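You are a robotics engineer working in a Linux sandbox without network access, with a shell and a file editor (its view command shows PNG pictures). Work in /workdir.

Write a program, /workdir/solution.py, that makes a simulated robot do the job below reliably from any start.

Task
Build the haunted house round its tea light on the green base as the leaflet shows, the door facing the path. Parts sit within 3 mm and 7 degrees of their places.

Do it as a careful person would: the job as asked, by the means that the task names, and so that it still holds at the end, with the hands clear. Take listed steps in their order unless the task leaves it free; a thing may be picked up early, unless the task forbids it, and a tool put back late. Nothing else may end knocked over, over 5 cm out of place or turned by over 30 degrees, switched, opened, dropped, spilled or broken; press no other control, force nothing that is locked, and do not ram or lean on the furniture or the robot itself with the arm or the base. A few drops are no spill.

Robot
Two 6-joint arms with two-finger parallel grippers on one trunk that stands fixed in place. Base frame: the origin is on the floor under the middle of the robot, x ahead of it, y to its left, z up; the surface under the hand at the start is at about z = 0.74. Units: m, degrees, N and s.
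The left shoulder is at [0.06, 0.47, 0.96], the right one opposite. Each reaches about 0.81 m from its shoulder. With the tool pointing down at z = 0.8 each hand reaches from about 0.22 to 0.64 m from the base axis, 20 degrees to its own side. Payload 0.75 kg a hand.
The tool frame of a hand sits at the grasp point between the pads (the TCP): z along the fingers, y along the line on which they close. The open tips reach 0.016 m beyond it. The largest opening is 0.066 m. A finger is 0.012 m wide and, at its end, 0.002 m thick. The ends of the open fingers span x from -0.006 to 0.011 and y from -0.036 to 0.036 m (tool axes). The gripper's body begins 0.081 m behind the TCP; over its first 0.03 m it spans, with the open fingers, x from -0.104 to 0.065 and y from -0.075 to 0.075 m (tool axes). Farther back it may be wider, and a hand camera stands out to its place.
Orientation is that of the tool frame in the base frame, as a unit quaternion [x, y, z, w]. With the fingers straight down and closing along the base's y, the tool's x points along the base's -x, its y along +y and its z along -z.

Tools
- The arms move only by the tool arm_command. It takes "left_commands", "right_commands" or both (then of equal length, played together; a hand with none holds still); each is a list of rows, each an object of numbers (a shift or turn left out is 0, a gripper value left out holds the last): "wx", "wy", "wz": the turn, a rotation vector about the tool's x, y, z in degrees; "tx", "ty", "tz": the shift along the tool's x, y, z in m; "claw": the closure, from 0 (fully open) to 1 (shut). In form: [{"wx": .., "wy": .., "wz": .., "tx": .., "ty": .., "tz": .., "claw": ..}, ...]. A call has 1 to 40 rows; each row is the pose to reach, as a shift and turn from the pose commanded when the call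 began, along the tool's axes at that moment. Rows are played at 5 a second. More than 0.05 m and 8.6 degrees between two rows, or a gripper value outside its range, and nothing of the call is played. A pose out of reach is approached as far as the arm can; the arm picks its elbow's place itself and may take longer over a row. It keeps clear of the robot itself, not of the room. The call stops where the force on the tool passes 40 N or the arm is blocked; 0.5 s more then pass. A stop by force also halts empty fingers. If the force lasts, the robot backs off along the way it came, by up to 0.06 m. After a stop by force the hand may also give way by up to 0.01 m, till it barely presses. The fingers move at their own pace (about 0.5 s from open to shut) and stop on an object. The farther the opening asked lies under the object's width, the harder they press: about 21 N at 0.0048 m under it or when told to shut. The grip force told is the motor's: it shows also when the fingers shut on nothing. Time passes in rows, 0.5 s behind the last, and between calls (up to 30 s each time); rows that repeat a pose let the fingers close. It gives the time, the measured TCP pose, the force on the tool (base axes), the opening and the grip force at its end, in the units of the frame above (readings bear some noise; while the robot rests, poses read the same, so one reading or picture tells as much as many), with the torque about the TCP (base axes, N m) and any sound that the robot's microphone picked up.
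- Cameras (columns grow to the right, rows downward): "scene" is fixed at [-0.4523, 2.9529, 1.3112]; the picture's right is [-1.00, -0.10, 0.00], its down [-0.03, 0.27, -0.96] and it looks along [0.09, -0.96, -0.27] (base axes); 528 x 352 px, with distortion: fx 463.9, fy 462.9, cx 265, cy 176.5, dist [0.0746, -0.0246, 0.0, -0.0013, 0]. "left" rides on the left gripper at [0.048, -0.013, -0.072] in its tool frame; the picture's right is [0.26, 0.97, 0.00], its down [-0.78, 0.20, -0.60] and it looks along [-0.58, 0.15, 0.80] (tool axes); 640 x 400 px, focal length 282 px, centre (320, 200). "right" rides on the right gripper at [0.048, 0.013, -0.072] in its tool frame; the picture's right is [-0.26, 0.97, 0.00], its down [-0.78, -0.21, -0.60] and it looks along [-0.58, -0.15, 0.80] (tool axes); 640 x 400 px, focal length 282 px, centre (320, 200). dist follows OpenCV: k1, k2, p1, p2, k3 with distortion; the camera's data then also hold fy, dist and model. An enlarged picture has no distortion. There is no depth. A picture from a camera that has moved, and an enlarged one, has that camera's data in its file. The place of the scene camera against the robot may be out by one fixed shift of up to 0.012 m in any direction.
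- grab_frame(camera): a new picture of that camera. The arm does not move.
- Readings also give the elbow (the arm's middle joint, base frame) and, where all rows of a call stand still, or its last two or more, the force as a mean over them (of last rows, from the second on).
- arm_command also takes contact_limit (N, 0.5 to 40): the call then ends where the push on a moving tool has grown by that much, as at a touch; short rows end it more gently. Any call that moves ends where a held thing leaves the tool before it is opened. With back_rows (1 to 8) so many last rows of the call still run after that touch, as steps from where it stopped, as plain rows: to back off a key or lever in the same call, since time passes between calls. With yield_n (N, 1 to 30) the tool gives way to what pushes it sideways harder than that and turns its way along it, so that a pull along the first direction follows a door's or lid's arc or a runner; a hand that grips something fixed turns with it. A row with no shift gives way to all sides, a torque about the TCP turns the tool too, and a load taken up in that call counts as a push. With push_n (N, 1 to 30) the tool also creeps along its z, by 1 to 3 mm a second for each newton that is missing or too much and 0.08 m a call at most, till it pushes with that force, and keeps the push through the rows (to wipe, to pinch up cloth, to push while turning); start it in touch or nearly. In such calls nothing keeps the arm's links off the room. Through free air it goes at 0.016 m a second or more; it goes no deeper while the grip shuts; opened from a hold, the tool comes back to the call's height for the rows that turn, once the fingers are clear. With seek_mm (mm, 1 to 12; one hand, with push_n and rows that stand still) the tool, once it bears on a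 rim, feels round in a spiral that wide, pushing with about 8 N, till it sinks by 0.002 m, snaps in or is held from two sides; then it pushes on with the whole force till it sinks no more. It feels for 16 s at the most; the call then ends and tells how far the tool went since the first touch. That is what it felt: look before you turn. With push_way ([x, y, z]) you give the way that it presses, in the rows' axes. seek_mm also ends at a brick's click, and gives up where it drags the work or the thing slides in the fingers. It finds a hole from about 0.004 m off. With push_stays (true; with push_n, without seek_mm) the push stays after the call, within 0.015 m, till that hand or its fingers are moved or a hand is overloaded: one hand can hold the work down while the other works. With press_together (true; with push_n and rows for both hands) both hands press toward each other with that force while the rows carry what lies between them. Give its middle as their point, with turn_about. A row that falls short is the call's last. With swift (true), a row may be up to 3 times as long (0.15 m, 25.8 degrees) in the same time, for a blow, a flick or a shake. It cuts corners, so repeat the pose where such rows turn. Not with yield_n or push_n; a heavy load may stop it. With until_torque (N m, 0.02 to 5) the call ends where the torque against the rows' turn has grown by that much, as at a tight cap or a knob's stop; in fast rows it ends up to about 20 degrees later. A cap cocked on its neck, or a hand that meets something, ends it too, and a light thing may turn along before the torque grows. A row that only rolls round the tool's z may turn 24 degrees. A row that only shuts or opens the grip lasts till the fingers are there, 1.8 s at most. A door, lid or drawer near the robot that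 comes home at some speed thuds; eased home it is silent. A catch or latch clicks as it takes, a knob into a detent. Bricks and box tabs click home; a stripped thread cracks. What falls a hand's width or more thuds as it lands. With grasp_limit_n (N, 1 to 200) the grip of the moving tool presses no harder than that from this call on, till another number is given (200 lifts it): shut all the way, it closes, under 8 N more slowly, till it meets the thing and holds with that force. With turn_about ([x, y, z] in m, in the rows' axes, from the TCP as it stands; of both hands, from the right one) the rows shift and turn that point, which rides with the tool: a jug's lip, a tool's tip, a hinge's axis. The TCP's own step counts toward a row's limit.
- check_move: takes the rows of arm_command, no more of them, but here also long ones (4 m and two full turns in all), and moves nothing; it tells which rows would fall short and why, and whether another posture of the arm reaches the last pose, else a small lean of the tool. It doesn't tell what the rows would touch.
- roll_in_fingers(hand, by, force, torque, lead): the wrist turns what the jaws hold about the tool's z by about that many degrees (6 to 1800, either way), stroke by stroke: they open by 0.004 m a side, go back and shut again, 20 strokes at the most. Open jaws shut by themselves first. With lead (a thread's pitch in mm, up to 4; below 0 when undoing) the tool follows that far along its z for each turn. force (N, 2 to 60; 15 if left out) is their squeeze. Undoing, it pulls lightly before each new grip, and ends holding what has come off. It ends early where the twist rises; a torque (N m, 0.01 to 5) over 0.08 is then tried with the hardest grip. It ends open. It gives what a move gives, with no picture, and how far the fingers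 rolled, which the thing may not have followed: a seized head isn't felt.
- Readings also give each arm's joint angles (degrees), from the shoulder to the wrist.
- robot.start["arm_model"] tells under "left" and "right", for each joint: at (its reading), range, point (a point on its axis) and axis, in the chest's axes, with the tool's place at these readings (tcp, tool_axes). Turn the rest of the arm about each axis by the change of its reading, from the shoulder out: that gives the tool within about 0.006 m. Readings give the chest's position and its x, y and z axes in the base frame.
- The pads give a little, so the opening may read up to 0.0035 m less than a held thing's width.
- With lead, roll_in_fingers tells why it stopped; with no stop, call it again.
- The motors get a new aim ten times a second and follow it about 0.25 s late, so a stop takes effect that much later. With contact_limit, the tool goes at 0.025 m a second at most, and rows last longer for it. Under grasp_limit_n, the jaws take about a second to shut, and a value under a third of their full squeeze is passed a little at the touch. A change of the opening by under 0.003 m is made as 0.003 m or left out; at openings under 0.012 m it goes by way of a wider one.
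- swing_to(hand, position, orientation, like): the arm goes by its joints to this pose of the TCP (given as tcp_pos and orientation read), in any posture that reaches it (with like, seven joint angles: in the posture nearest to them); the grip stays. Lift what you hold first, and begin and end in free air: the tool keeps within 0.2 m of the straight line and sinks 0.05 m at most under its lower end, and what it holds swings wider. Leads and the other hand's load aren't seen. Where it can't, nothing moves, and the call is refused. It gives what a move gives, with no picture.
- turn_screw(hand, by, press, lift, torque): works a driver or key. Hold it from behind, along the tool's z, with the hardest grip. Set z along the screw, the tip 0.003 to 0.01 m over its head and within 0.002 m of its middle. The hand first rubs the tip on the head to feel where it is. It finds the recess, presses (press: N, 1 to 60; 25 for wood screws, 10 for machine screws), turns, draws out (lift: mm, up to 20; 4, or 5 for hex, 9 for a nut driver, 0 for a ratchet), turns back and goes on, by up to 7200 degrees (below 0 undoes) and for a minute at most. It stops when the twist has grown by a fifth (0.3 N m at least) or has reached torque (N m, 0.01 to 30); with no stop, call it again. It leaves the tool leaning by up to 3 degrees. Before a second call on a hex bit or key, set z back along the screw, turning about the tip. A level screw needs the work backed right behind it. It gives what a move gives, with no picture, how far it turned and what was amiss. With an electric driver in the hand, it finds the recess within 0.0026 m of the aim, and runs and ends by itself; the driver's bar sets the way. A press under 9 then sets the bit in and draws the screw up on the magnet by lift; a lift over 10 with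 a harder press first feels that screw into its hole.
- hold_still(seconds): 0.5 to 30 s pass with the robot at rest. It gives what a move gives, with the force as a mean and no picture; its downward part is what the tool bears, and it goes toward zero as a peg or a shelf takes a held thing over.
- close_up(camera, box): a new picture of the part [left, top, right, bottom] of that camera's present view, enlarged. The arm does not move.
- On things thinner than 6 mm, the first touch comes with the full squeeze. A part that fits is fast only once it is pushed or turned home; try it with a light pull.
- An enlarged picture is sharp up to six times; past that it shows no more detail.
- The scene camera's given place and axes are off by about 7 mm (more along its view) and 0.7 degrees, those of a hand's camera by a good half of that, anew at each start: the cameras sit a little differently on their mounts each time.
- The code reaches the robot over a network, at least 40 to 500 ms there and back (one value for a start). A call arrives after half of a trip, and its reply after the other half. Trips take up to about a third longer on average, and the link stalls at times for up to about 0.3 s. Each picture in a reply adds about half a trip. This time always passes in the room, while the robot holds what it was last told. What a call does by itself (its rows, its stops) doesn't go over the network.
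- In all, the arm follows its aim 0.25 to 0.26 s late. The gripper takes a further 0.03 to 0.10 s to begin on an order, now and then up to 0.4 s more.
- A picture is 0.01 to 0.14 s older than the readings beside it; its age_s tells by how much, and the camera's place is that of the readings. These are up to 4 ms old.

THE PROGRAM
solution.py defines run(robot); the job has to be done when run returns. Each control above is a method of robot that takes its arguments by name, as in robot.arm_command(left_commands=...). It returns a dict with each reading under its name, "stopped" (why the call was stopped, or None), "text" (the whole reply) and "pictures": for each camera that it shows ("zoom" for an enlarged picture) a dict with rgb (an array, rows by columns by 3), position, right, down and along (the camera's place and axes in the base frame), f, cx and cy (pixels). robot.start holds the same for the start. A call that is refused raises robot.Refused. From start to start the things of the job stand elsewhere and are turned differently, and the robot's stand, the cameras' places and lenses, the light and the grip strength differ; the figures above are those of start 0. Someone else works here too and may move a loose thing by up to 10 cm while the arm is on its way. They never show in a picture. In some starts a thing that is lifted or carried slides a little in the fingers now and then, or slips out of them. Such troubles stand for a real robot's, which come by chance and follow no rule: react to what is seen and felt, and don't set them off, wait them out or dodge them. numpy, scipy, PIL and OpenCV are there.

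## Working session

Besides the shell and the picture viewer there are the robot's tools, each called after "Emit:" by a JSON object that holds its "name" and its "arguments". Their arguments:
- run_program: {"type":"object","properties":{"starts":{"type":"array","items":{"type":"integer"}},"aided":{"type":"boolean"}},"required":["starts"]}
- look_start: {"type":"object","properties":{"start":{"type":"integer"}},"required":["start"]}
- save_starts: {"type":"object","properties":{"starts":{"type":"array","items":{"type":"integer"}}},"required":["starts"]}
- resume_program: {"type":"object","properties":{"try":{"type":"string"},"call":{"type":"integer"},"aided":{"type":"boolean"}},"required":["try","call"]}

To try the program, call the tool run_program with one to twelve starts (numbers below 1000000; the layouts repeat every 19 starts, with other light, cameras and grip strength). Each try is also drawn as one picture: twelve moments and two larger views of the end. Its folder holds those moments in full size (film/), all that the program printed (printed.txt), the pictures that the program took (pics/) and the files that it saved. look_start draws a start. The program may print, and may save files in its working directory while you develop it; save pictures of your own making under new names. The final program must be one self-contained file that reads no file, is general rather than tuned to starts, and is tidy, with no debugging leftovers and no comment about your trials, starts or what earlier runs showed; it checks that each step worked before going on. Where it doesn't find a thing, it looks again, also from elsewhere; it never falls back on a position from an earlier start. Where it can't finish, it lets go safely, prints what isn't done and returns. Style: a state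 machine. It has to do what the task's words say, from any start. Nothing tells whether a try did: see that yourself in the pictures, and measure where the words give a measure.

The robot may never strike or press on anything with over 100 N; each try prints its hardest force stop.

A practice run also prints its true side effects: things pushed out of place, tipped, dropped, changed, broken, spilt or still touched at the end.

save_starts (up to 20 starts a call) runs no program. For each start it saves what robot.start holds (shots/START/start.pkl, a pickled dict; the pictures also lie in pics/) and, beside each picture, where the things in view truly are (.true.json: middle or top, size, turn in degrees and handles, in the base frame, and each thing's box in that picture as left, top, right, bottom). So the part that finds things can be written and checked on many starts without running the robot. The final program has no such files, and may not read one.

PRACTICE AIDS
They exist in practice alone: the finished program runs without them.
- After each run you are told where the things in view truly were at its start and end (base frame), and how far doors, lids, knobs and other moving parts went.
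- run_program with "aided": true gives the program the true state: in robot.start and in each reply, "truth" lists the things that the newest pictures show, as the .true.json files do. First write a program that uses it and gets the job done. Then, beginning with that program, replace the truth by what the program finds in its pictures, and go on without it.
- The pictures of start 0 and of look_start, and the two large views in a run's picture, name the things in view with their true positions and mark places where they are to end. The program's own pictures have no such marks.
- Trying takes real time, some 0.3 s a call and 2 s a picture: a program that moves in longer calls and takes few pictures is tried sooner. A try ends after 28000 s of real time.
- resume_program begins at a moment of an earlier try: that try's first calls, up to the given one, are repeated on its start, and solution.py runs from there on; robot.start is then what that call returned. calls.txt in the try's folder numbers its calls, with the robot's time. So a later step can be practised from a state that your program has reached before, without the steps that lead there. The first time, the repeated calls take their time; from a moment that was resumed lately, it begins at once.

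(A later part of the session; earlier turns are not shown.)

```bash
cd /workdir && cat src/e_vis.py
```

```text
from d_kit import *
#---
# ---------------------------------------------------------------- pictures

# Hue (degrees), saturation and brightness of each colour, taking the table for white.
COLOURS = {'green': ((75, 130), (0.33, 1), (0.15, 9)), 'purple': ((240, 305), (0.24, 1), (0.1, 9)),
           'red': ((-15, 10), (0.42, 1), (0.2, 9)), 'brown': ((8, 35), (0.28, 1), (0.1, 0.7)),
           'orange': ((12, 60), (0.3, 1), (0.4, 9)), 'dark': ((-40, 320), (0, 0.5), (0, 0.45)),
           'grey': ((-40, 320), (0, 0.2), (0.3, 0.8)), 'cream': ((-40, 320), (0, 0.3), (1.1, 9)),
           'table': ((-40, 320), (0, 0.17), (0.62, 1.25))}
WORKTOP = np.array([[0.2, -0.56], [0.78, 0.56]])


class View:
    """What a hand camera sees from one pose of its tool."""

    def __init__(self, tool, mount, fingers):
        self.f, self.centre, self.size = FOCAL, np.array([319.5, 199.5]), np.array([640, 400])
        self.fingers, self.blockers = fingers, []
        self.put(tool, mount)

    def put(self, tool, mount):
        self.tool, self.camera = tool, tool @ mount
        self.eye, self.inward = self.camera[:3, 3], inv(self.camera)

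    def among(self, bodies):
        """The same view with these bodies in the way, too."""
        view = copy.copy(self)
        view.blockers = self.blockers + [(body.shape, body.pose) for body in bodies]
        return view

    def project(self, points):
        P = apply(self.inward, points)
        return P[..., :2] / np.maximum(P[..., 2:], 1e-3) * self.f + self.centre

    def onto(self, uv, height=TABLE):
        """Where the rays through these pixels come down to a height, or else end far off."""
        xy = (np.asarray(uv, float) - self.centre) / self.f
        rays = xy @ self.camera[:3, :2].T + self.camera[:3, 2]
        return self.eye + rays / np.maximum(rays[..., 2:] / (height - self.eye[2]), 0.5)

    def scale(self, point):
        """Pixels to the metre at this point."""
        return self.f / np.maximum(apply(self.inward, point)[..., 2], 0.02)

    def sees(self, points):
        uv = self.project(points)
        seen = ((uv >= 3) & (uv <= self.size - 4)).all(-1) & (apply(self.inward, points)[:, 2] > 0.02)
        for shape, pose in [(self.fingers, self.tool)] + self.blockers:
            if seen.any():
                back = inv(pose)
                margin = MM if shape is self.fingers else 0.2 * MM
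                seen[seen] = ~shape.hides(apply(back, self.eye), apply(back, points[seen]), margin)
        return seen

    def edge_points(self, shape, pose, spacing=6.0):
        """Points on the shape's visible edges (own frame), their normals in the picture,
        and whether they lie on its outline, where the normal points outward."""
        eye = apply(inv(pose), self.eye)
        a, b, n1, n2 = shape.edges.transpose(1, 0, 2)
        sight = unit(eye - (a + b) / 2)
        f1, f2 = (n1 * sight).sum(1), (n2 * sight).sum(1)
        outline = (f1 > 0) != (f2 > 0)
        shown = outline | (shape.marked & (np.minimum(f1, f2) > 0.1))
        run = self.project(apply(pose, b)) - self.project(apply(pose, a))
        due = np.where(shown & (norm(run) > 0.7), np.minimum(norm(run), 1500) / spacing, 0)
        count = np.diff(np.r_[0, np.cumsum(due)].round()).astype(int)
        k = np.repeat(np.arange(len(a)), count)
        s = (np.arange(len(k)) - np.repeat(np.cumsum(count) - count, count) + 0.5) / count[k]
        points = a[k] + s[:, None] * (b - a)[k]
        seen = self.sees(apply(pose, points))
        seen[seen] = ~shape.hides(eye, points[seen], -0.3 * MM)
        k, points = k[seen], points[seen]
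        normals = unit(run)[k][:, ::-1] * [1, -1]
        outward = self.project(apply(pose, points + 1e-4 * (n1 + n2)[k])) - self.project(apply(pose, points))
        normals[(outward * normals).sum(1) < 0] *= -1
        return points, normals, outline[k]

    def rates(self, pose, points, normals):
        """How fast these edge points move along their normals as the pose is twisted."""
        seen = self.inward @ pose
        P = apply(seen, points)
        grad = np.c_[normals, -(P[:, :2] * normals).sum(1) / P[:, 2]] * (self.f / P[:, 2:]) @ seen[:3, :3]
        return np.c_[grad, np.cross(points, grad)]

    def jitter(self, pose):
        """The covariance that the doubt about the camera's own pose lends to a pose seen by it."""
        lever = adjoint(inv(pose) @ self.camera)
        return lever @ spread(0.2, 0.05) @ lever.T


class Picture(View):
    def __init__(self, data, side, q, tool, mount, fingers, white):
        super().__init__(tool, mount, fingers)
        self.side, self.q = side, q
        self.rgb = np.ascontiguousarray(np.asarray(data['rgb'])[..., :3])
        self.f, self.centre = float(data['f']), np.array([data['cx'], data['cy']], float) - 0.5
        self.size = np.array(self.rgb.shape[1::-1])
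        self.smooth = cv2.GaussianBlur(self.rgb.astype(np.float32), (0, 0), 0.8)
        self.white = self.table_colour(white)
        self.hsv = cv2.cvtColor(cv2.GaussianBlur(self.smooth, (0, 0), 0.8) / self.white, cv2.COLOR_RGB2HSV)
        self.hsv[self.hsv[..., 0] > 320, 0] -= 360
        self.hsv[..., 2] /= self.shade()

    def pixels(self, step):
        return np.stack(np.meshgrid(*[np.arange(step // 2, n, step) for n in self.size]), -1)

    def colour_at(self, uv):
        return cv2.remap(self.smooth, uv.astype(np.float32), None, cv2.INTER_LINEAR, borderMode=cv2.BORDER_REPLICATE)

    def table_colour(self, earlier):
        uv = self.pixels(8)
        at = self.onto(uv)[..., :2]
        colours = self.colour_at(uv)[((at > WORKTOP[0]) & (at < WORKTOP[1])).all(-1)]
        ratios = colours / earlier
        pale = colours[(ratios.min(1) > 0.7 * ratios.max(1)) & (ratios.max(1) > 0.55)]
        return np.median(pale[pale.sum(1) >= np.median(pale.sum(1))], 0) if len(pale) > 200 else earlier

    def shade(self):
        """How bright the table is round each pixel."""
        bright = self.hsv[4::8, 4::8, 2]
        pale = np.float32((self.hsv[4::8, 4::8, 1] < 0.17) & (bright > 0.55))
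        weight, total = (cv2.GaussianBlur(image, (0, 0), self.f / 80) + 0.02 for image in (pale, pale * bright))
        return cv2.resize(total / weight, tuple(self.size))

    def mask(self, colours):
        return np.any([cv2.inRange(self.hsv, *np.array(COLOURS[name], float).T) for name in colours], 0)

    def shows(self, colours, uv):
        """Which of these pixels have one of the colours."""
        u, v = np.clip(uv.round().astype(int), 0, self.size - 1).T
        return self.mask(colours)[v, u]

    def hints(self, shape, colours, places):
        """The few among these places on the table where such a thing may stand, the likeliest first."""
        uv = self.pixels(4)
        free = self.sees(self.onto(uv).reshape(-1, 3)).reshape(uv.shape[:2]).astype(np.uint8)
        free = cv2.resize(cv2.erode(free, np.ones((3, 3))), tuple(self.size), interpolation=cv2.INTER_NEAREST)
        sums = np.dstack([cv2.integral(free), cv2.integral(free * self.mask(colours))])
        middles = places + UP * shape.middle[2]
        at, half = self.project(middles), 0.6 * shape.radius * self.scale(middles)[:, None]

        def box(half):
            (a, b), (c, d) = np.clip([at - half, at + half], 0, self.size).round().astype(int).transpose(0, 2, 1)
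            return sums[d, c] - sums[d, a] - sums[b, c] + sums[b, a]

        inner, ring = box(half), box(1.9 * half) - box(1.2 * half)
        score = inner[:, 1] / (inner[:, 0] + 1) - 1.5 * ring[:, 1] / (ring[:, 0] + 1)
        score[inner[:, 0] < 2.4 * half[:, 0] ** 2] = 0
        found = []
        while score.max() > 0.1 and len(found) < 3:
            found.append(places[score.argmax()])
            score[norm(places - found[-1]) < shape.radius] = 0
        return found

    def steps(self, uv, normals, reach):
        """The strongest steps of colour across each point: offsets (px) and strengths."""
        t = np.arange(-reach - 2, reach + 3.0)
        line = uv[:, None] + t[:, None] * normals[:, None]
        colour = sum(self.colour_at(line + k * normals[:, None, ::-1] * [1, -1]) for k in (-1.5, 0, 1.5)) / 3
        g = norm(colour[:, 2:] - colour[:, :-2]) / 2
        left, mid, right = g[:, :-2], g[:, 1:-1], g[:, 2:]
        peak = np.where((mid > left) & (mid >= right) & (mid > 1.5), mid, 0)
        offset = t[2:-2] + 0.5 * (left - right) / np.minimum(left - 2 * mid + right, -1e-6)
        best = np.argsort(-peak, 1)[:, :4]
        return np.take_along_axis(offset, best, 1), np.take_along_axis(peak, best, 1)


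class Trace:
    """A shape's edge points in one picture, each with the steps of colour near it."""

    def __init__(self, picture, shape, pose, reach):
        self.picture = picture
        self.spacing = np.clip(shape.radius * picture.scale(apply(pose, shape.middle)) / 12, 2, 6)
        self.points, self.normals, _ = picture.edge_points(shape, pose, self.spacing)
        if len(self.points):
            self.uv = picture.project(apply(pose, self.points))
            self.offsets, strengths = picture.steps(self.uv, self.normals, reach)
            self.trust = strengths / (strengths + 5) * np.sqrt(strengths / np.maximum(strengths[:, :1], 1e-6))

    def misfit(self, pose, scale):
        """How far each point lies from its likeliest step (px), and how much that counts."""
        moved = ((self.picture.project(apply(pose, self.points)) - self.uv) * self.normals).sum(1)
        errors = moved[:, None] - self.offsets
        weights = self.trust * np.clip(1 - (errors / scale) ** 2, 0, 1) ** 2
        return errors[np.arange(len(errors)), weights.argmax(1)], weights.max(1)


class Fit:
    """A shape's pose in some pictures; it is expected near a pose that is good to `cov`."""

    def __init__(self, pictures, shape, pose, cov, expected=None):
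        self.pictures, self.shape, self.pose, self.cov = pictures, shape, pose, cov
        self.expected, self.prior = pose if expected is None else expected, np.linalg.inv(cov)
        self.count = self.met = 0               # edge points looked for, and found

    @property
    def share(self):
        return self.met / (self.count + 4)

    @property
    def worth(self):
        return (self.met / (self.count + 4) - 0.55) * np.sqrt(self.count)

    def tint(self, colours):
        """How much of the shape's rim has these colours in the first picture."""
        picture = self.pictures[0]
        points, normals, outline = picture.edge_points(self.shape, self.pose, 3)
        inside = picture.project(apply(self.pose, points)) - 2.5 * normals
        return picture.shows(colours, inside[outline]).sum() / (outline.sum() + 1)


def fit_edges(fits, doubt):
    """Moves the shapes, which may be off by `doubt`, till their edges lie on those of the
    pictures. All cameras but the first may give a little."""
    cameras = [picture.camera for picture in fits[0].pictures]
    drifts = np.zeros((len(cameras), 6))
    prior = block_diag(*[fit.prior for fit in fits], *[np.linalg.inv(spread(1, 0.15) * (1 if k else 1e-6))
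                                                       for k in range(len(cameras))])
    first = int(np.clip(doubt * fits[0].pictures[0].scale(fits[0].pose[:3, 3]), 4, 24))

    def seen(i, k):
        return cameras[k] @ twist(drifts[k]) @ inv(cameras[k]) @ fits[i].pose

    for reach in sorted({first, (first + 4) // 2, (first + 12) // 4, 4, 3}, reverse=True):
        traces = [(i, k, Trace(picture, fit.shape, seen(i, k), reach))
                  for i, fit in enumerate(fits) for k, picture in enumerate(fit.pictures)]
        for scale in np.array([1.3, 1.0, 0.75, 0.55, 0.5]) * reach:
            H = prior.copy()
            g = prior @ np.r_[[untwist(inv(fit.expected) @ fit.pose) for fit in fits], drifts].ravel()
            tally = np.zeros((len(fits), 2), int)
            for i, k, trace in traces:
                if len(trace.points):
                    pose = seen(i, k)
                    e, w = trace.misfit(pose, scale)
                    J = trace.picture.rates(pose, trace.points, trace.normals)
                    J = np.c_[J, J @ adjoint(inv(pose) @ cameras[k])]
                    weighted = J.T * w * trace.spacing / 1.5 / scale ** 2
                    used = np.r_[6 * i + np.arange(6), 6 * (len(fits) + k) + np.arange(6)]
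                    H[np.ix_(used, used)] += weighted @ J
                    g[used] += weighted @ e
                    tally[i] += len(e), ((w > 0.08) & (np.abs(e) < 1.2)).sum()
            cov = np.linalg.inv(H)
            steps = -(cov @ g).reshape(-1, 6)
            drifts += steps[len(fits):]
            for i, fit in enumerate(fits):
                fit.pose, fit.cov = fit.pose @ twist(steps[i]), cov[6 * i:6 * i + 6, 6 * i:6 * i + 6]
                fit.count, fit.met = tally[i]
    return fits


def search(picture, shape, colours, poses, window):
    """Slides the shape on the level by up to `window` from each of these poses, which lie
    together. Returns (score, pose) for each, the best first."""
    middle = apply(poses[0], shape.middle)
    scale = picture.scale(middle)
    cell = max(1.0, shape.radius * scale / 32)
    n = int(np.ceil(window * scale / cell))
    half = int(1.6 * shape.radius * scale / cell) + 5
    corner = picture.project(middle) - (half + n) * cell
    if not np.all(np.abs(corner) < 3000):
        return []
    warp = np.c_[np.eye(2), -corner] / cell
    size = (2 * (half + n) + 1,) * 2
    small, tint = (cv2.warpAffine(cv2.GaussianBlur(image, (0, 0), 0.45 * cell), warp, size,
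                                  borderMode=cv2.BORDER_REPLICATE)
                   for image in (picture.smooth, picture.mask(colours).astype(np.float32)))
    gy, gx = np.gradient(small, axis=(0, 1))
    across = np.array([norm(gx * np.cos(a) + gy * np.sin(a)) for a in np.arange(8) * np.pi / 8], np.float32)
    most = across.max(0) + 1e-6
    answers = [cv2.blur(cv2.dilate(a, np.ones((3, 3))), (3, 3)) for a in (across / most) ** 8 * most ** 2 / (most ** 2 + 25)]
    windows = sliding_window_view(np.array(answers + [tint]), (2 * n + 1,) * 2, (1, 2))

    def mean(layer, at):
        u, v = np.clip(at.round().astype(int) - n, 0, 2 * half).T
        return windows[layer, v, u].sum(0) / (len(at) + 6)

    found = []
    for pose in poses:
        points, normals, outline = picture.edge_points(shape, pose, 2.5 * cell)
        at = (picture.project(apply(pose, points)) - corner) / cell
        way = np.round(np.arctan2(normals[:, 1], normals[:, 0]) * 8 / np.pi).astype(int) % 8
        score = mean(way, at) + 0.4 * mean(8, (at - 1.5 * normals)[outline]) - 0.2 * mean(8, (at + 2 * normals)[outline])
        v, u = np.unravel_index(score.argmax(), score.shape)
        here = apply(pose, shape.middle)
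        there = picture.onto(picture.project(here) + (np.array([u, v]) - n) * cell, here[2])
        found.append((float(score.max()), shift(there - here) @ pose))
    return sorted(found, key=lambda f: -f[0])


def find(picture, shape, colours, poses, window, doubts):
    """The best fit that a search from these poses leads to; `doubts` as for level_spread."""
    fits = [fit_edges([Fit([picture], shape, pose, level_spread(pose, *doubts))], shape.radius / 10)[0]
            for _, pose in search(picture, shape, colours, poses, window)[:4]]
    return max(fits, key=lambda fit: fit.worth, default=Fit([picture], shape, poses[0], np.eye(6)))
```

```bash
cd /workdir && cat src/f_arm.py
```

```text
from e_vis import *
#---
# ---------------------------------------------------------------- calibration

class Calibration:
    """The errors of both arms, found from views of the base."""

    DOUBT = np.r_[np.radians([0.6, 0.6, 0.6, 1.2, 1.2, 3.5]), np.tile(np.repeat([3 * MM, 0.4 * DEG], 3), 2)]
    OWN = {'left': np.arange(18), 'right': np.arange(18, 36)}

    def __init__(self):
        self.views = []                         # (side, joints, base as seen, covariance)
        self.adopt(np.zeros(36), None, None)

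    def adopt(self, errors, base, cov):
        self.errors, self.base, self.cov = errors, base, cov
        self.chains = {side: Chain(side, errors[self.OWN[side]]) for side in SIDES}

    def rates(self, side, q, seen):
        """The base's pose by one view, its derivatives by the unknowns, and which these are."""
        chain = self.chains[side]
        tool, points, axes = chain.links(q)
        pose = tool @ chain.mount @ seen
        J = np.c_[motion(pose, points, axes), adjoint(inv(pose) @ tool), adjoint(inv(pose) @ chain.root)]
        return pose, np.c_[J, -np.eye(6)[:, [0, 1, 5]]], np.r_[self.OWN[side], 36:39]

    def add(self, picture, fit):
        """Takes in a view of the base, unless it disagrees with the others."""
        before = self.errors, self.base, self.cov
        if not self.views:
            self.base = levelled(fit.pose)
        self.views.append((picture.side, picture.q, picture.inward @ fit.pose, fit.cov + picture.jitter(fit.pose)))
        agrees = self.solve() < 30
        if not agrees:
            self.views.pop()
            self.adopt(*before)
        return agrees

    def solve(self):
        """Fits all views together and returns the misfit of the last."""
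        prior = np.r_[np.tile(self.DOUBT, 2) ** -2.0, 1, 1, 1]
        for _ in range(4):
            H, g = np.diag(prior), prior * np.r_[self.errors, 0, 0, 0]
            for side, q, seen, cov in self.views:
                pose, J, used = self.rates(side, q, seen)
                e, W = untwist(inv(self.base) @ pose), np.linalg.inv(cov)
                H[np.ix_(used, used)] += J.T @ W @ J
                g[used] += J.T @ W @ e
            step = -np.linalg.solve(H, g)
            self.adopt(self.errors + step[:36], self.base @ frame(rz(step[38]), (*step[36:38], 0)), np.linalg.inv(H))
        return e @ W @ e

    def worth(self, side, q):
        """How much a view of the base from this posture would tell."""
        chain = self.chains[side]
        _, J, used = self.rates(side, q, inv(chain.tool(q) @ chain.mount) @ self.base)
        return np.linalg.slogdet(J @ self.cov[np.ix_(used, used)] @ J.T + spread(0.3, 0.07))[1]


# ---------------------------------------------------------------- an arm

class Trouble(Exception):
    """A move ended early or can't be made."""


class Arm:
    """One arm. Its frames are true ones, but `aim`, the commanded one, is as the robot reckons."""

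    # How far each joint stays beyond its aim while its angle rises and while it falls.
    LAG = np.radians([[-0.16, 0.35, -0.05, -0.12, -0.2, -0.15], [0.16, 2.2, 0.6, 0.12, 0.26, 0.15]])
    READ = [0, 1, 3, 4, 5, 6]
    berth = 0.03                                # room to be left round it

    def __init__(self, robot, side, calibration):
        self.robot, self.side, self.calibration, self.plain = robot, side, calibration, Chain(side)
        self.signs = np.array([-1, 1, 1, -1, 1, -1]) if side == 'left' else np.ones(6)
        self.note(robot.start)
        self.aim, self.lag = self.plain.tool(self.q), self.LAG
        self.skew = robot.start['pictures'][side]['position'] - (self.aim @ self.plain.mount)[:3, 3]
        self.opening, self.load, self.white = self.width, None, np.float32([185, 175, 165])

    def note(self, reply):
        side = self.side
        read = frame(Rotation.from_quat(reply[side + '_orientation']).as_matrix(), reply[side + '_tcp_pos'])
        self.q = self.plain.sharpen(np.radians(reply[side + '_joint angles'])[self.READ] * self.signs, read)
        self.width = reply[side + '_width']

    @property
    def chain(self):
        return self.calibration.chains[self.side]

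    @property
    def pose(self):
        return self.chain.tool(self.q)

    @property
    def shape(self):
        return self.shape_at(self.q)

    def shape_at(self, q):
        tool, points, _ = self.chain.links(q)
        return arm_shape(self.opening, apply(inv(tool), points[2]))

    def balls(self):
        """Balls round the hand and what it holds, in the tool's frame."""
        if not self.load:
            return hand_balls(self.opening)
        held = self.load.kind.balls
        return np.r_[hand_balls(self.opening), np.c_[apply(self.load.place, held[:, :3]), held[:, 3]]]

    def swing(self, posture):
        """Goes by the joints, which also makes the commanded pose a known one."""
        q, like = posture - self.LAG.mean(0), np.zeros(7)
        self.aim, self.lag = self.plain.tool(q), self.LAG
        like[self.READ] = np.degrees(q) * self.signs
        self.note(self.robot.swing_to(hand=self.side, position=self.aim[:3, 3].tolist(), like=like.tolist(),
                                      orientation=Rotation.from_matrix(self.aim[:3, :3]).as_quat().tolist()))

    def play(self, aims, opening=None):
        """Commands these poses in turn; an opening of 0 grips, and leaves the fingers as they stop."""
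        for first in range(0, len(aims), 40):
            part = aims[first:first + 40]
            values = (untwist(inv(self.aim) @ part) / np.r_[1, 1, 1, DEG, DEG, DEG]).round(7).tolist()
            rows = [dict(zip(('tx', 'ty', 'tz', 'wx', 'wy', 'wz'), v)) for v in values]
            if opening is not None:
                rows = [dict(row, claw=float(np.clip(1 - opening / WIDEST, 0, 1))) for row in rows]
            reply = self.robot.arm_command(**{self.side + '_commands': rows})
            self.note(reply)
            self.aim = part[-1]
            if opening is not None:
                self.opening = opening or self.width + MM
            if reply['stopped'] or np.abs(self.q - self.plain.joints(self.aim)).max() > 8 * DEG:
                self.swing(self.q)
                raise Trouble(reply['stopped'] or 'the arm fell short')

    def grip(self, opening):
        self.play(self.aim[None], opening)

    def relax(self):
        """Aims where the arm is, so that it presses on nothing."""
        self.play(self.plain.tool(np.linspace(self.plain.joints(self.aim), self.q - self.lag.mean(0), 3)[1:]))

    def travel(self, route, pace=0.04, opening=None):
        """Goes through these postures, straight in the joints, aiming off by their lag."""
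        corners, q = [self.plain.joints(self.aim)], self.q
        for goal in route:
            lag = np.where(np.abs(goal - q) < 0.1 * DEG, np.clip(q - corners[-1], *self.LAG), np.where(goal > q, *self.LAG))
            corners += [q - lag, goal - lag]
            q = goal
        dense = np.concatenate([np.linspace(a, b, 30) for a, b in zip(corners, corners[1:])])
        frames = self.plain.tool(dense)
        moves = untwist(inv(frames[:-1]) @ frames[1:])
        gone = np.r_[0, np.cumsum(np.maximum(norm(moves[:, :3]) / pace, norm(moves[:, 3:]) / (3.3 * pace)) + 1e-9)]
        rows = np.arange(1, np.ceil(gone[-1]) + 3)
        speed = np.minimum(np.minimum(rows, rows[::-1]), 3)
        at = np.r_[np.cumsum(speed) / speed.sum(), 1] * gone[-1]
        self.lag = self.LAG
        self.play(self.plain.tool(np.array([np.interp(at, gone, joint) for joint in dense.T]).T), opening)

    def shift_for(self, tip, goal):
        """The shift of the aim that brings a point of the tool to the goal, for all the joints' slack."""
        direct = goal - apply(self.pose, tip)
        aimed = self.plain.joints(shift(direct) @ self.aim)
        tool, points, axes = self.plain.links(aimed)
        per_shift = np.linalg.solve(motion(shift(tool[:3, 3]), points, axes), np.eye(6)[:, :3])
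        near = np.clip(self.q, *(aimed + self.lag))
        tool, points, axes = self.chain.links(near)
        at, best = apply(tool, tip), np.zeros(3)
        for span in (1, 0.25, 0.06):
            more = best + span * MM * grid(*[np.linspace(-a, a, 13) for a in (12, 6, 27)]) @ rz(aimed[0]).T
            q = aimed + more @ per_shift.T
            miss = at + (np.clip(self.q, q + self.lag[0], q + self.lag[1]) - near) @ np.cross(axes, at - points) - goal
            best = more[(miss ** 2 @ [1, 1, 0.15] + more ** 2 @ [0.0015, 0.0015, 0.0007]).argmin()]
        return direct + best

    def push(self, way, rows):
        """Shifts the aim without turning it, which is the arm's quietest way to move."""
        self.play(shift(np.linspace(0, way, rows + 1)[1:]) @ self.aim)

    def slide(self, tip, goal):
        """Brings a point of the tool to the goal, learns the joints' lag on the way, and tells the miss."""
        way, before = self.shift_for(tip, goal), self.q
        self.push(way, int(max(norm(goal - apply(self.pose, tip)) / (5 * MM), norm(way) / 0.04)) + 1)
        lag = self.q - self.plain.joints(self.aim)
        moved = np.outer([1, -1], self.q - before) > 0.07 * DEG
        low, high = np.where(moved, self.lag + 0.6 * (lag - self.lag), self.lag)
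        self.lag = np.array([np.minimum(low, lag), np.maximum(high, lag)])
        return apply(self.pose, tip) - goal

    def home_in(self, tip, goal, within):
        """Comes down to the goal in ever smaller steps, till the point is that close over it."""
        for height in np.array([12, 6, 3, 1, 0, 0, 0, 0, 0, 0]) * MM:
            if height < max(apply(self.pose, tip)[2] - goal[2] - MM, 4 * MM):
                miss = self.slide(tip, goal + height * UP) + height * UP
                if norm(miss[:2]) < within and -1.2 * MM < miss[2] < 4 * within:
                    break
        return norm(miss[:2])

    def view(self, q=None):
        return View(self.chain.tool(self.q if q is None else q), self.chain.mount, finger_shape(self.opening))

    def picture(self, points=None, border=0.0):
        """A new picture, enlarged to these points with a border round them."""
        zoom, view = 1, self.view()
        if points is not None:
            uv = view.project(points)
            pad = border * view.scale(points.mean(0))
            low, high = np.clip([uv.min(0) - pad, uv.max(0) + pad], 0, view.size)
            zoom = min((view.size / np.maximum(high - low, 1)).min(), 5)
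        if zoom < 1.2:
            data = self.robot.grab_frame(camera=self.side)['pictures'][self.side]
        else:
            half = view.size / zoom / 2
            middle = np.clip((low + high) / 2, half, view.size - half)
            box = np.r_[middle - half, middle + half].round().astype(int).tolist()
            data = self.robot.close_up(camera=self.side, box=box)['pictures']['zoom']
        u, _, vt = np.linalg.svd(np.c_[data['right'], data['down'], data['along']])
        q = self.plain.sharpen(self.q, frame(u @ vt, data['position'] - self.skew) @ inv(self.plain.mount))
        picture = Picture(data, self.side, q, self.chain.tool(q), self.chain.mount, view.fingers, self.white)
        self.white = picture.white
        return picture
```

```bash
cd /workdir && cat src/g_room.py src/h_plan.py
```

```text
from f_arm import *
#---
# ---------------------------------------------------------------- the room

class Thing:
    """A thing at a place on its parent: a holder, a part of the house, an arm, or else the room."""

    def __init__(self, kind, place=None, parent=None):
        self.kind, self.shape, self.place, self.parent = kind, kind.shape, place, parent
        self.berth = 8 * MM if kind is LEAFLET else 0
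        self.lost = place is None
        self.seat = None

    @property
    def pose(self):
        return self.parent.pose @ self.place if self.parent else self.place

    @property
    def root(self):
        """The thing at the bottom of its stack."""
        return self.parent.root if isinstance(self.parent, Thing) else self

    def put(self, pose, parent=None):
        self.place, self.parent, self.lost = inv(parent.pose) @ pose if parent else pose, parent, False

    def points(self, most=40):
        balls = self.kind.balls
        return apply(self.pose, balls[np.linspace(0, len(balls) - 1, most).astype(int), :3])


class Seat:
    """Where a part is to go: a spot on a support, or on the table if that is None."""

    def __init__(self, kind, support, spot):
        self.kind, self.support, self.spot = kind, support, spot
        self.part = None
        self.entry = kind.entry if support else 0.0

    @property
    def pose(self):
        return self.support.pose @ self.spot if self.support else self.spot


class Room:
    """What is known of the things, the arms and the table."""

    CELL = 5 * MM
    AXES = np.arange(0.15, 0.85, CELL), np.arange(-0.62, 0.62, CELL)

    def __init__(self, arms):
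        self.arms = arms
        self.things = [Thing(kind) for kind in (BASE, LEAFLET, WALL_RACK, POST_RACK, STOREY, ROOF, LIGHT, CHIMNEY, CHIMNEY)]
        self.things += [Thing(kind, place, rack) for rack in self.things for kind, place in RACKED.get(rack.kind, [])]
        self.base, self.leaflet = self.things[:2]
        self.steps = [[Seat(kind, self.every(support)[0], place) for kind, support, place in step] for step in STEPS]
        self.cells = level(grid(*self.AXES), TABLE)
        self.bare = np.zeros([len(axis) for axis in self.AXES], bool)
        self.clutter = np.full(self.bare.shape, 0.025)          # how high unknown things may stand

    def every(self, kind):
        return [thing for thing in self.things if thing.kind is kind]

    def other(self, arm):
        return self.arms[arm is self.arms[0]]

    def solids(self, without=()):
        return [thing for thing in self.things if not thing.root.lost and thing not in without]

    def stack(self, root):
        return [thing for thing in self.things if thing.root is root]

    def whole(self, root):
        """The shape and the colours of a thing with all that it bears."""
        shape = Shape().join(root.shape, np.eye(4))
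        for thing in self.stack(root):
            local, step = np.eye(4), thing
            while step is not root:
                local, step = step.place @ local, step.parent
            if thing is not root:
                shape.join(thing.shape, local)
        return shape, sorted({colour for thing in self.stack(root) for colour in thing.kind.colours})

    def gaps(self, points, radii, bodies):
        """The least gap between each set of balls and the table or these bodies."""
        gap = points[..., 2] - TABLE - (radii > 0.01) * self.read(self.clutter, points)
        low, high = points.reshape(-1, 3).min(0) - 0.1, points.reshape(-1, 3).max(0) + 0.1
        for body in bodies:
            shape, pose = body.shape, body.pose
            middle = apply(pose, shape.middle)
            if norm(middle - np.clip(middle, low, high)) < shape.radius:
                gap = np.minimum(gap, shape.clearance(apply(inv(pose), points)) - body.berth)
        return (gap - radii).min(-1)

    def clearance(self, arm, postures):
        """How clear the arm is of all else; it keeps high and near while things are unknown."""
        points, radii = arm.chain.body(postures, arm.balls())
        gap = self.gaps(points, radii, self.solids([arm.load]) + [self.other(arm)])
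        if any(thing.lost for thing in self.things):
            gap = np.minimum(gap, (points[..., 2] - radii).min(-1) - TABLE - 0.09)
        if self.leaflet.lost:
            gap = np.minimum(gap, 0.6 - (points[..., 0] + radii).max(-1))
        return gap

    def places(self):
        """Points all over the table and the plates on it."""
        places = self.cells.copy()
        for plate in self.solids():
            if plate.kind in (BASE, POST_RACK, WALL_RACK):
                places[plate.shape.clearance(apply(inv(plate.pose), places + 5 * MM * UP)) < 0, 2] += 14 * MM
        return places

    def chart(self, pictures):
        """Notes where these pictures show the table bare, or a known thing on it."""
        for picture in pictures:
            seen = picture.among([self.leaflet] * (not self.leaflet.lost)).sees(self.cells)
            self.bare.ravel()[seen] |= picture.shows(['table'], picture.project(self.cells[seen]))
        self.bare |= self.distances(self.solids([self.leaflet])) < 0.02
        self.clutter = np.where(self.leeway([]) < 0.025, 0.025, 0.002)

    def distances(self, things):
        """A map of how far the cells of the table are from these things."""
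        covered = np.zeros(self.bare.shape, np.uint8)
        for thing in things:
            cv2.fillConvexPoly(covered, cv2.convexHull(self.cell_of(apply(thing.pose, thing.shape.corners))[:, ::-1]), 1)
        return cv2.distanceTransform(1 - covered, cv2.DIST_L2, 5) * self.CELL

    def leeway(self, things):
        """The same, but also from all that isn't bare table."""
        bare = cv2.morphologyEx(self.bare.astype(np.uint8), cv2.MORPH_CLOSE, np.ones((5, 5)))
        bare[[0, -1]] = bare[:, [0, -1]] = 0
        return np.minimum(cv2.distanceTransform(bare, cv2.DIST_L2, 5) * self.CELL, self.distances(things))

    def cell_of(self, points):
        cells = (points[..., :2] - [axis[0] for axis in self.AXES]) / self.CELL
        return np.clip(cells.round(), 0, np.subtract(self.bare.shape, 1)).astype(np.int32)

    def read(self, chart, points):
        cells = self.cell_of(points)
        return chart[cells[..., 0], cells[..., 1]]
from g_room import *
#---
# ---------------------------------------------------------------- planning

SAFE = 0.022                                    # the least gap on a free way
RISES = np.array([[0], [0.02], [0.06]])         # heights at which a way in from above is checked


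def strain(merit):
    """The cost of a merit, which is 1 at best and 0 at the limit of what can be done."""
    return np.where(merit > 0, (1 - np.minimum(merit, 1)) ** 2, np.inf)


def stretch(arm, tools, rises=RISES):
    """The cost for an arm of taking these tool frames and of rising from them."""
    merit = np.min([ease(arm.chain.joints(raised(tools, rise[0]))) for rise in rises], 0)
    return strain(merit) + 0.1 * (lean_of(tools @ frame(DOWN)) / (45 * DEG)) ** 2


class Move:
    """A way to bring a thing to a seat; the thing's frame is to be turned by `turn` first."""

    def __init__(self, cost=np.inf, arm=None, thing=None, turn=None, grip=None, width=None, seat=None):
        self.cost, self.arm, self.thing, self.seat = cost, arm, thing, seat
        self.turn, self.grip, self.width = turn, grip, width


class Planner:
    def __init__(self, room):
        self.room = room
        self.chance = np.random.default_rng(0)

    # ---- grips

    def tightness(self, tools, widths, bodies, held=None, wanted=True):
        """The cost of the open hand's nearness to these bodies; the held one it may just miss."""
        cost = np.full(tools.shape[:-2], np.inf)
        for width in np.unique(widths):
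            some = np.broadcast_to((widths == width) & wanted, cost.shape)
            if some.any():
                balls = hand_balls(opening_for(width))
                points = apply(raised(tools[some], RISES), balls[:, :3])
                merit = self.room.gaps(points, balls[:, 3], bodies) / (6 * MM)
                if held:
                    own = held.shape.clearance(apply(inv(held.pose), points)) - balls[:, 3]
                    merit = np.minimum(merit, own.min(-1) / (1.5 * MM))
                cost[some] = strain(merit.min(0))
        return cost

    def picks(self, thing, without=()):
        """The grips for each of a thing's like turns, and what they cost each arm."""
        kind = thing.kind
        plain = thing.pose @ kind.turns[:, None] @ kind.grips
        tools = above(plain, apply(thing.pose, thing.shape.corners)[:, 2].min() + 2 * MM)
        lifted = strain(1 - (tools - plain)[..., 2, 3] / (10 * MM))
        costs = np.array([stretch(arm, tools) for arm in self.room.arms]) + lifted + kind.costs
        costs += self.tightness(tools, kind.widths, self.room.solids([thing, *without]), thing, costs.min(0) < np.inf)
        return inv(thing.pose @ kind.turns)[:, None] @ tools, costs

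    def best_move(self, picks, seat):
        """The best way to fill the seat with one of the things whose picks are given."""
        kind, best = seat.kind, Move()
        tools = seat.pose @ kind.grips
        reach = np.array([stretch(arm, tools, np.r_[RISES, [[seat.entry + 0.04]]]) for arm in self.room.arms])
        for thing, (grips, costs) in picks.items():
            costs = costs + reach[:, None]
            costs += self.tightness(tools, kind.widths, self.room.solids([thing]), Thing(kind, seat.pose),
                                    costs.min((0, 1)) < best.cost)
            a, k, g = np.unravel_index(costs.argmin(), costs.shape)
            if costs[a, k, g] < best.cost:
                best = Move(costs[a, k, g], self.room.arms[a], thing, kind.turns[k], grips[k, g], kind.widths[g], seat)
        return best

    def next_move(self, seats):
        """The move for that one of the seats which is hardest to fill."""
        picks = {thing: self.picks(thing) for thing in self.room.solids()
                 if not thing.seat and any(thing.kind is seat.kind for seat in seats)}
        moves = [self.best_move({thing: pick for thing, pick in picks.items() if thing.kind is seat.kind}, seat)
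                 for seat in seats]
        return max(moves, key=lambda move: move.cost if move.arm else -1)

    def move_aside(self, thing, kept_free=()):
        """The move that sets a thing down on bare table, well away from these others."""
        room, cells = self.room, self.room.cells
        free = np.minimum(room.leeway(room.solids([thing])), room.distances(kept_free) - 0.02).ravel() - thing.shape.radius
        picks, moves = {thing: self.picks(thing)}, [Move()]
        for arm in room.arms:
            awkward = np.abs(norm(cells[:, :2] - SHOULDER[arm.side][:2]) - 0.4)
            score = 4 * np.minimum(free, 0.04) - np.maximum(awkward, 0.05) - 0.15 * norm(cells - thing.pose[:3, 3])
            score[free < 0.01] = -np.inf
            for _ in range(3):
                if score.max() > -np.inf:
                    at = cells[score.argmax()]
                    for pose in shift(at) @ frame(rz(yaw_of(thing.pose) + np.radians([0, -30, 30]))):
                        moves.append(self.best_move(picks, Seat(thing.kind, None, pose)))
                    score[norm(cells - at) < 0.08] = -np.inf
        return min(moves, key=lambda move: move.cost)

    # ---- the building site

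    def building_costs(self, sites):
        """How hard it would be to build the house with the base at each of these sites."""
        room, total = self.room, np.zeros(len(sites))
        house, frames = [], {BASE: np.eye(4)}
        for step in room.steps:
            kinds = {seat.kind for seat in step}
            taken = [thing for thing in room.things if thing.kind in frames]
            picks = [(thing.kind, self.picks(thing, taken)[1].min(1)) for thing in room.solids() if thing.kind in kinds]
            built = list(house)
            for seat in step:
                kind = seat.kind
                frames[kind] = frames[seat.support.kind] @ seat.spot
                house.append(Thing(kind, room.base.pose @ frames[kind]))
                tight = self.tightness(house[-1].pose @ kind.grips, kind.widths, built + [room.base], house[-1])
                costs = np.array([cost + tight for its_kind, cost in picks if its_kind is kind]).reshape(-1, 2, len(tight))
                best = np.full((len(costs), len(sites)), 3.0)
                for a, arm in enumerate(room.arms):
                    some = costs[:, a].min(0, initial=np.inf) < 1.5
                    reach = stretch(arm, sites[:, None] @ (frames[kind] @ kind.grips[some]), RISES[1:2])
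                    best = np.minimum(best, (costs[:, a][:, None, some] + reach).min(-1, initial=3))
                total += (best ** 1.5).sum(0) / max(len(best), 1)
        return total

    def best_slides(self):
        """Ways to slide the base to a better site, best first: its poses, and what lies in the way."""
        room, here = self.room, self.room.base.pose
        now = np.r_[here[:2, 3], yaw_of(here)]
        goals = grid(np.arange(0.28, 0.58, 0.02), np.arange(-0.1, 0.2, 0.02), now[2] + np.radians(np.arange(-90, 91, 15)))
        ways = np.linspace(now, np.r_[[now], goals], 12, axis=1)
        ways = frame(rz(ways[..., 2]), ways * [1, 1, 0] + TABLE * UP)
        corners = level(rect(186, 146), 0) * MM
        rim = np.concatenate([np.linspace(a, b, 14, False) for a, b in zip(corners, np.roll(corners, 1, 0))])

        def gaps(chart):
            gap = room.read(chart, apply(ways, rim)).min(-1)
            return gap[:, -1], gap.min(1) >= np.minimum(0.014, gap[:, 0] - 2 * MM)

        others = [thing for thing in room.solids([room.base]) if thing.parent is None]
        loose = [thing for thing in others if len(thing.kind.grips)]
        gap, free = gaps(room.leeway([thing for thing in others if thing not in loose]))
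        ways, gap = ways[free], gap[free]
        nearness = [gaps(room.distances([thing])) for thing in loose]
        blocked = np.array([~free for _, free in nearness]).reshape(len(loose), len(ways))
        moved = untwist(inv(ways[:, 0]) @ ways[:, -1])
        effort = norm(moved[:, :3]) + 0.06 * norm(moved[:, 3:])
        cost = (self.building_costs(ways[:, -1]) + 2 * effort + 0.3 * (effort > MM) + 0.3 * blocked.sum(0)
                + 0.3 * strain(gap / 0.035 + 0.01))
        order = np.argsort(cost)
        return [(ways[k], [thing for thing, row in zip(loose, blocked) if row[k]]) for k in order[cost[order] < cost[0]]]

    def slide_move(self, way, without=()):
        """The best hold on the base for sliding it through these poses."""
        room, tools = self.room, way[[0, 4, 8, -1], None] @ BASE.grips
        costs = np.array([stretch(arm, tools).max(0) for arm in room.arms]) + BASE.costs
        costs += self.tightness(tools, BASE.widths, room.solids([room.base, *without]), None, costs.min(0) < np.inf).max(0)
        a, g = np.unravel_index(costs.argmin(), costs.shape)
        if costs[a, g] == np.inf:
            return Move()
        return Move(costs[a, g], room.arms[a], room.base, np.eye(4), BASE.grips[g], BASE.widths[g], Seat(BASE, None, way[-1]))

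    # ---- ways

    def way_up(self, arm, posture, gap=SAFE, least=0.0):
        """Postures straight up from this one, at least that far, till the arm is that clear."""
        heights = np.arange(0, 0.2, 0.01)
        postures = arm.chain.joints(raised(arm.chain.tool(posture), heights))
        postures = postures[:max(np.cumprod(ease(postures) > min(ease(posture), 0) - 0.15).sum(), 1)]
        clearance = self.room.clearance(arm, postures)
        enough = (clearance >= gap) & (heights[:len(postures)] >= least)
        return postures[:1 + (enough.argmax() if enough.any() else (clearance + 0.02 * heights[:len(postures)]).argmax())]

    def route(self, arm, start, goal):
        """The postures through which a free way leads from start to goal."""
        needed = min(SAFE, self.room.clearance(arm, np.array([start, goal])).min()) - 4 * MM
        lift = np.array([0, -8 * DEG, 0, 0, 0, 0])
        routes = [[start + a * lift, goal + b * lift] for a, b in sorted(grid(range(4), range(4)).tolist(), key=sum)]
        for _ in range(60):
            via = (start + goal) / 2 + self.chance.normal(size=6) * np.radians([20, 10, 20, 30, 25, 30]) + 3 * lift
            routes.append([start + lift, via, goal + lift])
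        for vias in routes:
            corners = np.array([start, *vias, goal])
            dense = [np.linspace(a, b, int(np.abs(b - a).max() / (2.5 * DEG)) + 2) for a, b in zip(corners, corners[1:])]
            if (ease(np.array(vias)).min() > min(ease(start), ease(goal), 0) - 0.1
                    and self.room.clearance(arm, np.concatenate(dense)).min() >= needed):
                return corners[1:]
        raise Trouble(f'the {arm.side} arm finds no free way')

    def rise(self, arm, least=0.0):
        up = self.way_up(arm, arm.q, SAFE, least)[1:]
        if len(up):
            arm.travel(up, 0.015)

    def go(self, arm, goal):
        """Moves the arm up out of a tight place, over to the goal, and down into it."""
        if np.abs(goal - arm.q).max() > 0.5 * DEG:
            self.rise(arm)
            down = self.way_up(arm, goal)[::-1]
            arm.travel(self.route(arm, arm.q, down[0]))
            if len(down) > 1:
                arm.travel(down[1:], 0.015)

    # ---- lookouts

    def lookout(self, arm, points, without=(), worker=None, distances=(0.2, 0.27, 0.35)):
        """The best posture for seeing these points, and how good it is. It keeps clear of the
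        other arm's postures `worker`, and the last of them may block the view."""
        room, other, middle = self.room, self.room.other(arm), points.mean(0)
        postures = np.r_[[arm.q], arm.chain.lookouts(middle, distances, (25, 38, 52, 68))]
        effort = 0.1 * np.abs(postures - arm.q).max(1) + 0.1 * (np.arange(len(postures)) > 0)
        tried = np.unique(np.r_[np.argsort(effort)[:80], self.chance.permutation(len(postures))[:240]])
        clear = room.clearance(arm, postures[tried]) > np.where(tried > 0, SAFE + 0.01, SAFE - 0.01)
        blocker = other.shape, other.pose
        if worker is not None:
            theirs, their_radii = other.chain.body(worker, hand_balls(WIDEST)[:20])
            mine, my_radii = arm.chain.body(postures[tried], hand_balls(WIDEST)[[0, 5, 10, 12, 15, 16, 17, 20, 21]])
            apart = cdist(mine.reshape(-1, 3), theirs.reshape(-1, 3)) - np.tile(their_radii, len(worker))
            clear &= (apart.min(1).reshape(len(tried), -1) - my_radii).min(1) > 0.11
            blocker = other.shape_at(worker[-1]), other.chain.tool(worker[-1])
        best = -np.inf, None
        for k in sorted(tried[clear], key=lambda k: effort[k]):
            view = arm.view(postures[k])
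            bonus = -effort[k] - 2 * max(norm(view.eye - middle) - distances[1], 0)
            if 1 + bonus > best[0]:
                view = view.among(room.solids(without))
                view.blockers.append(blocker)
                best = max(best, (view.sees(points).mean() + bonus, postures[k]), key=lambda pair: pair[0])
        return best

    def watch(self, move):
        """Takes the idle arm out of the other's way, to where it sees the seat."""
        arm, idle = move.arm, self.room.other(move.arm)
        ends = arm.chain.joints(raised(np.array([move.thing.pose, move.seat.pose]) @ move.grip, np.array([[0.1], [0.02]])))
        worker = np.r_[np.linspace(*ends[0], 6), ends[1]]
        points = apply(raised(move.seat.pose, move.seat.entry), move.thing.shape.corners)
        points = points[np.linspace(0, len(points) - 1, 24).astype(int)] + np.repeat([[0], [0.02]], 12, 0) * UP
        _, posture = self.lookout(idle, points, [move.thing], worker, (0.3, 0.38, 0.46))
        self.go(idle, overviews(idle)[0] if posture is None else posture)


def overviews(arm):
    """Postures high over the table's near edge from which an arm sees its half of the table."""
    eyes = np.array([(0.16, 0.40, 0.42), (0.42, 0.42, 0.39), (0.26, 0.20, 0.36), (0.18, 0.12, 0.42)])
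    aims = np.array([(0.42, 0.36, 0), (0.50, 0.08, 0), (0.68, 0.10, 0.05), (0.42, 0.04, 0)])
    return arm.chain.looking(*(points * [1, OUTWARD[arm.side], 1] + TABLE * UP for points in (eyes, aims)))
```

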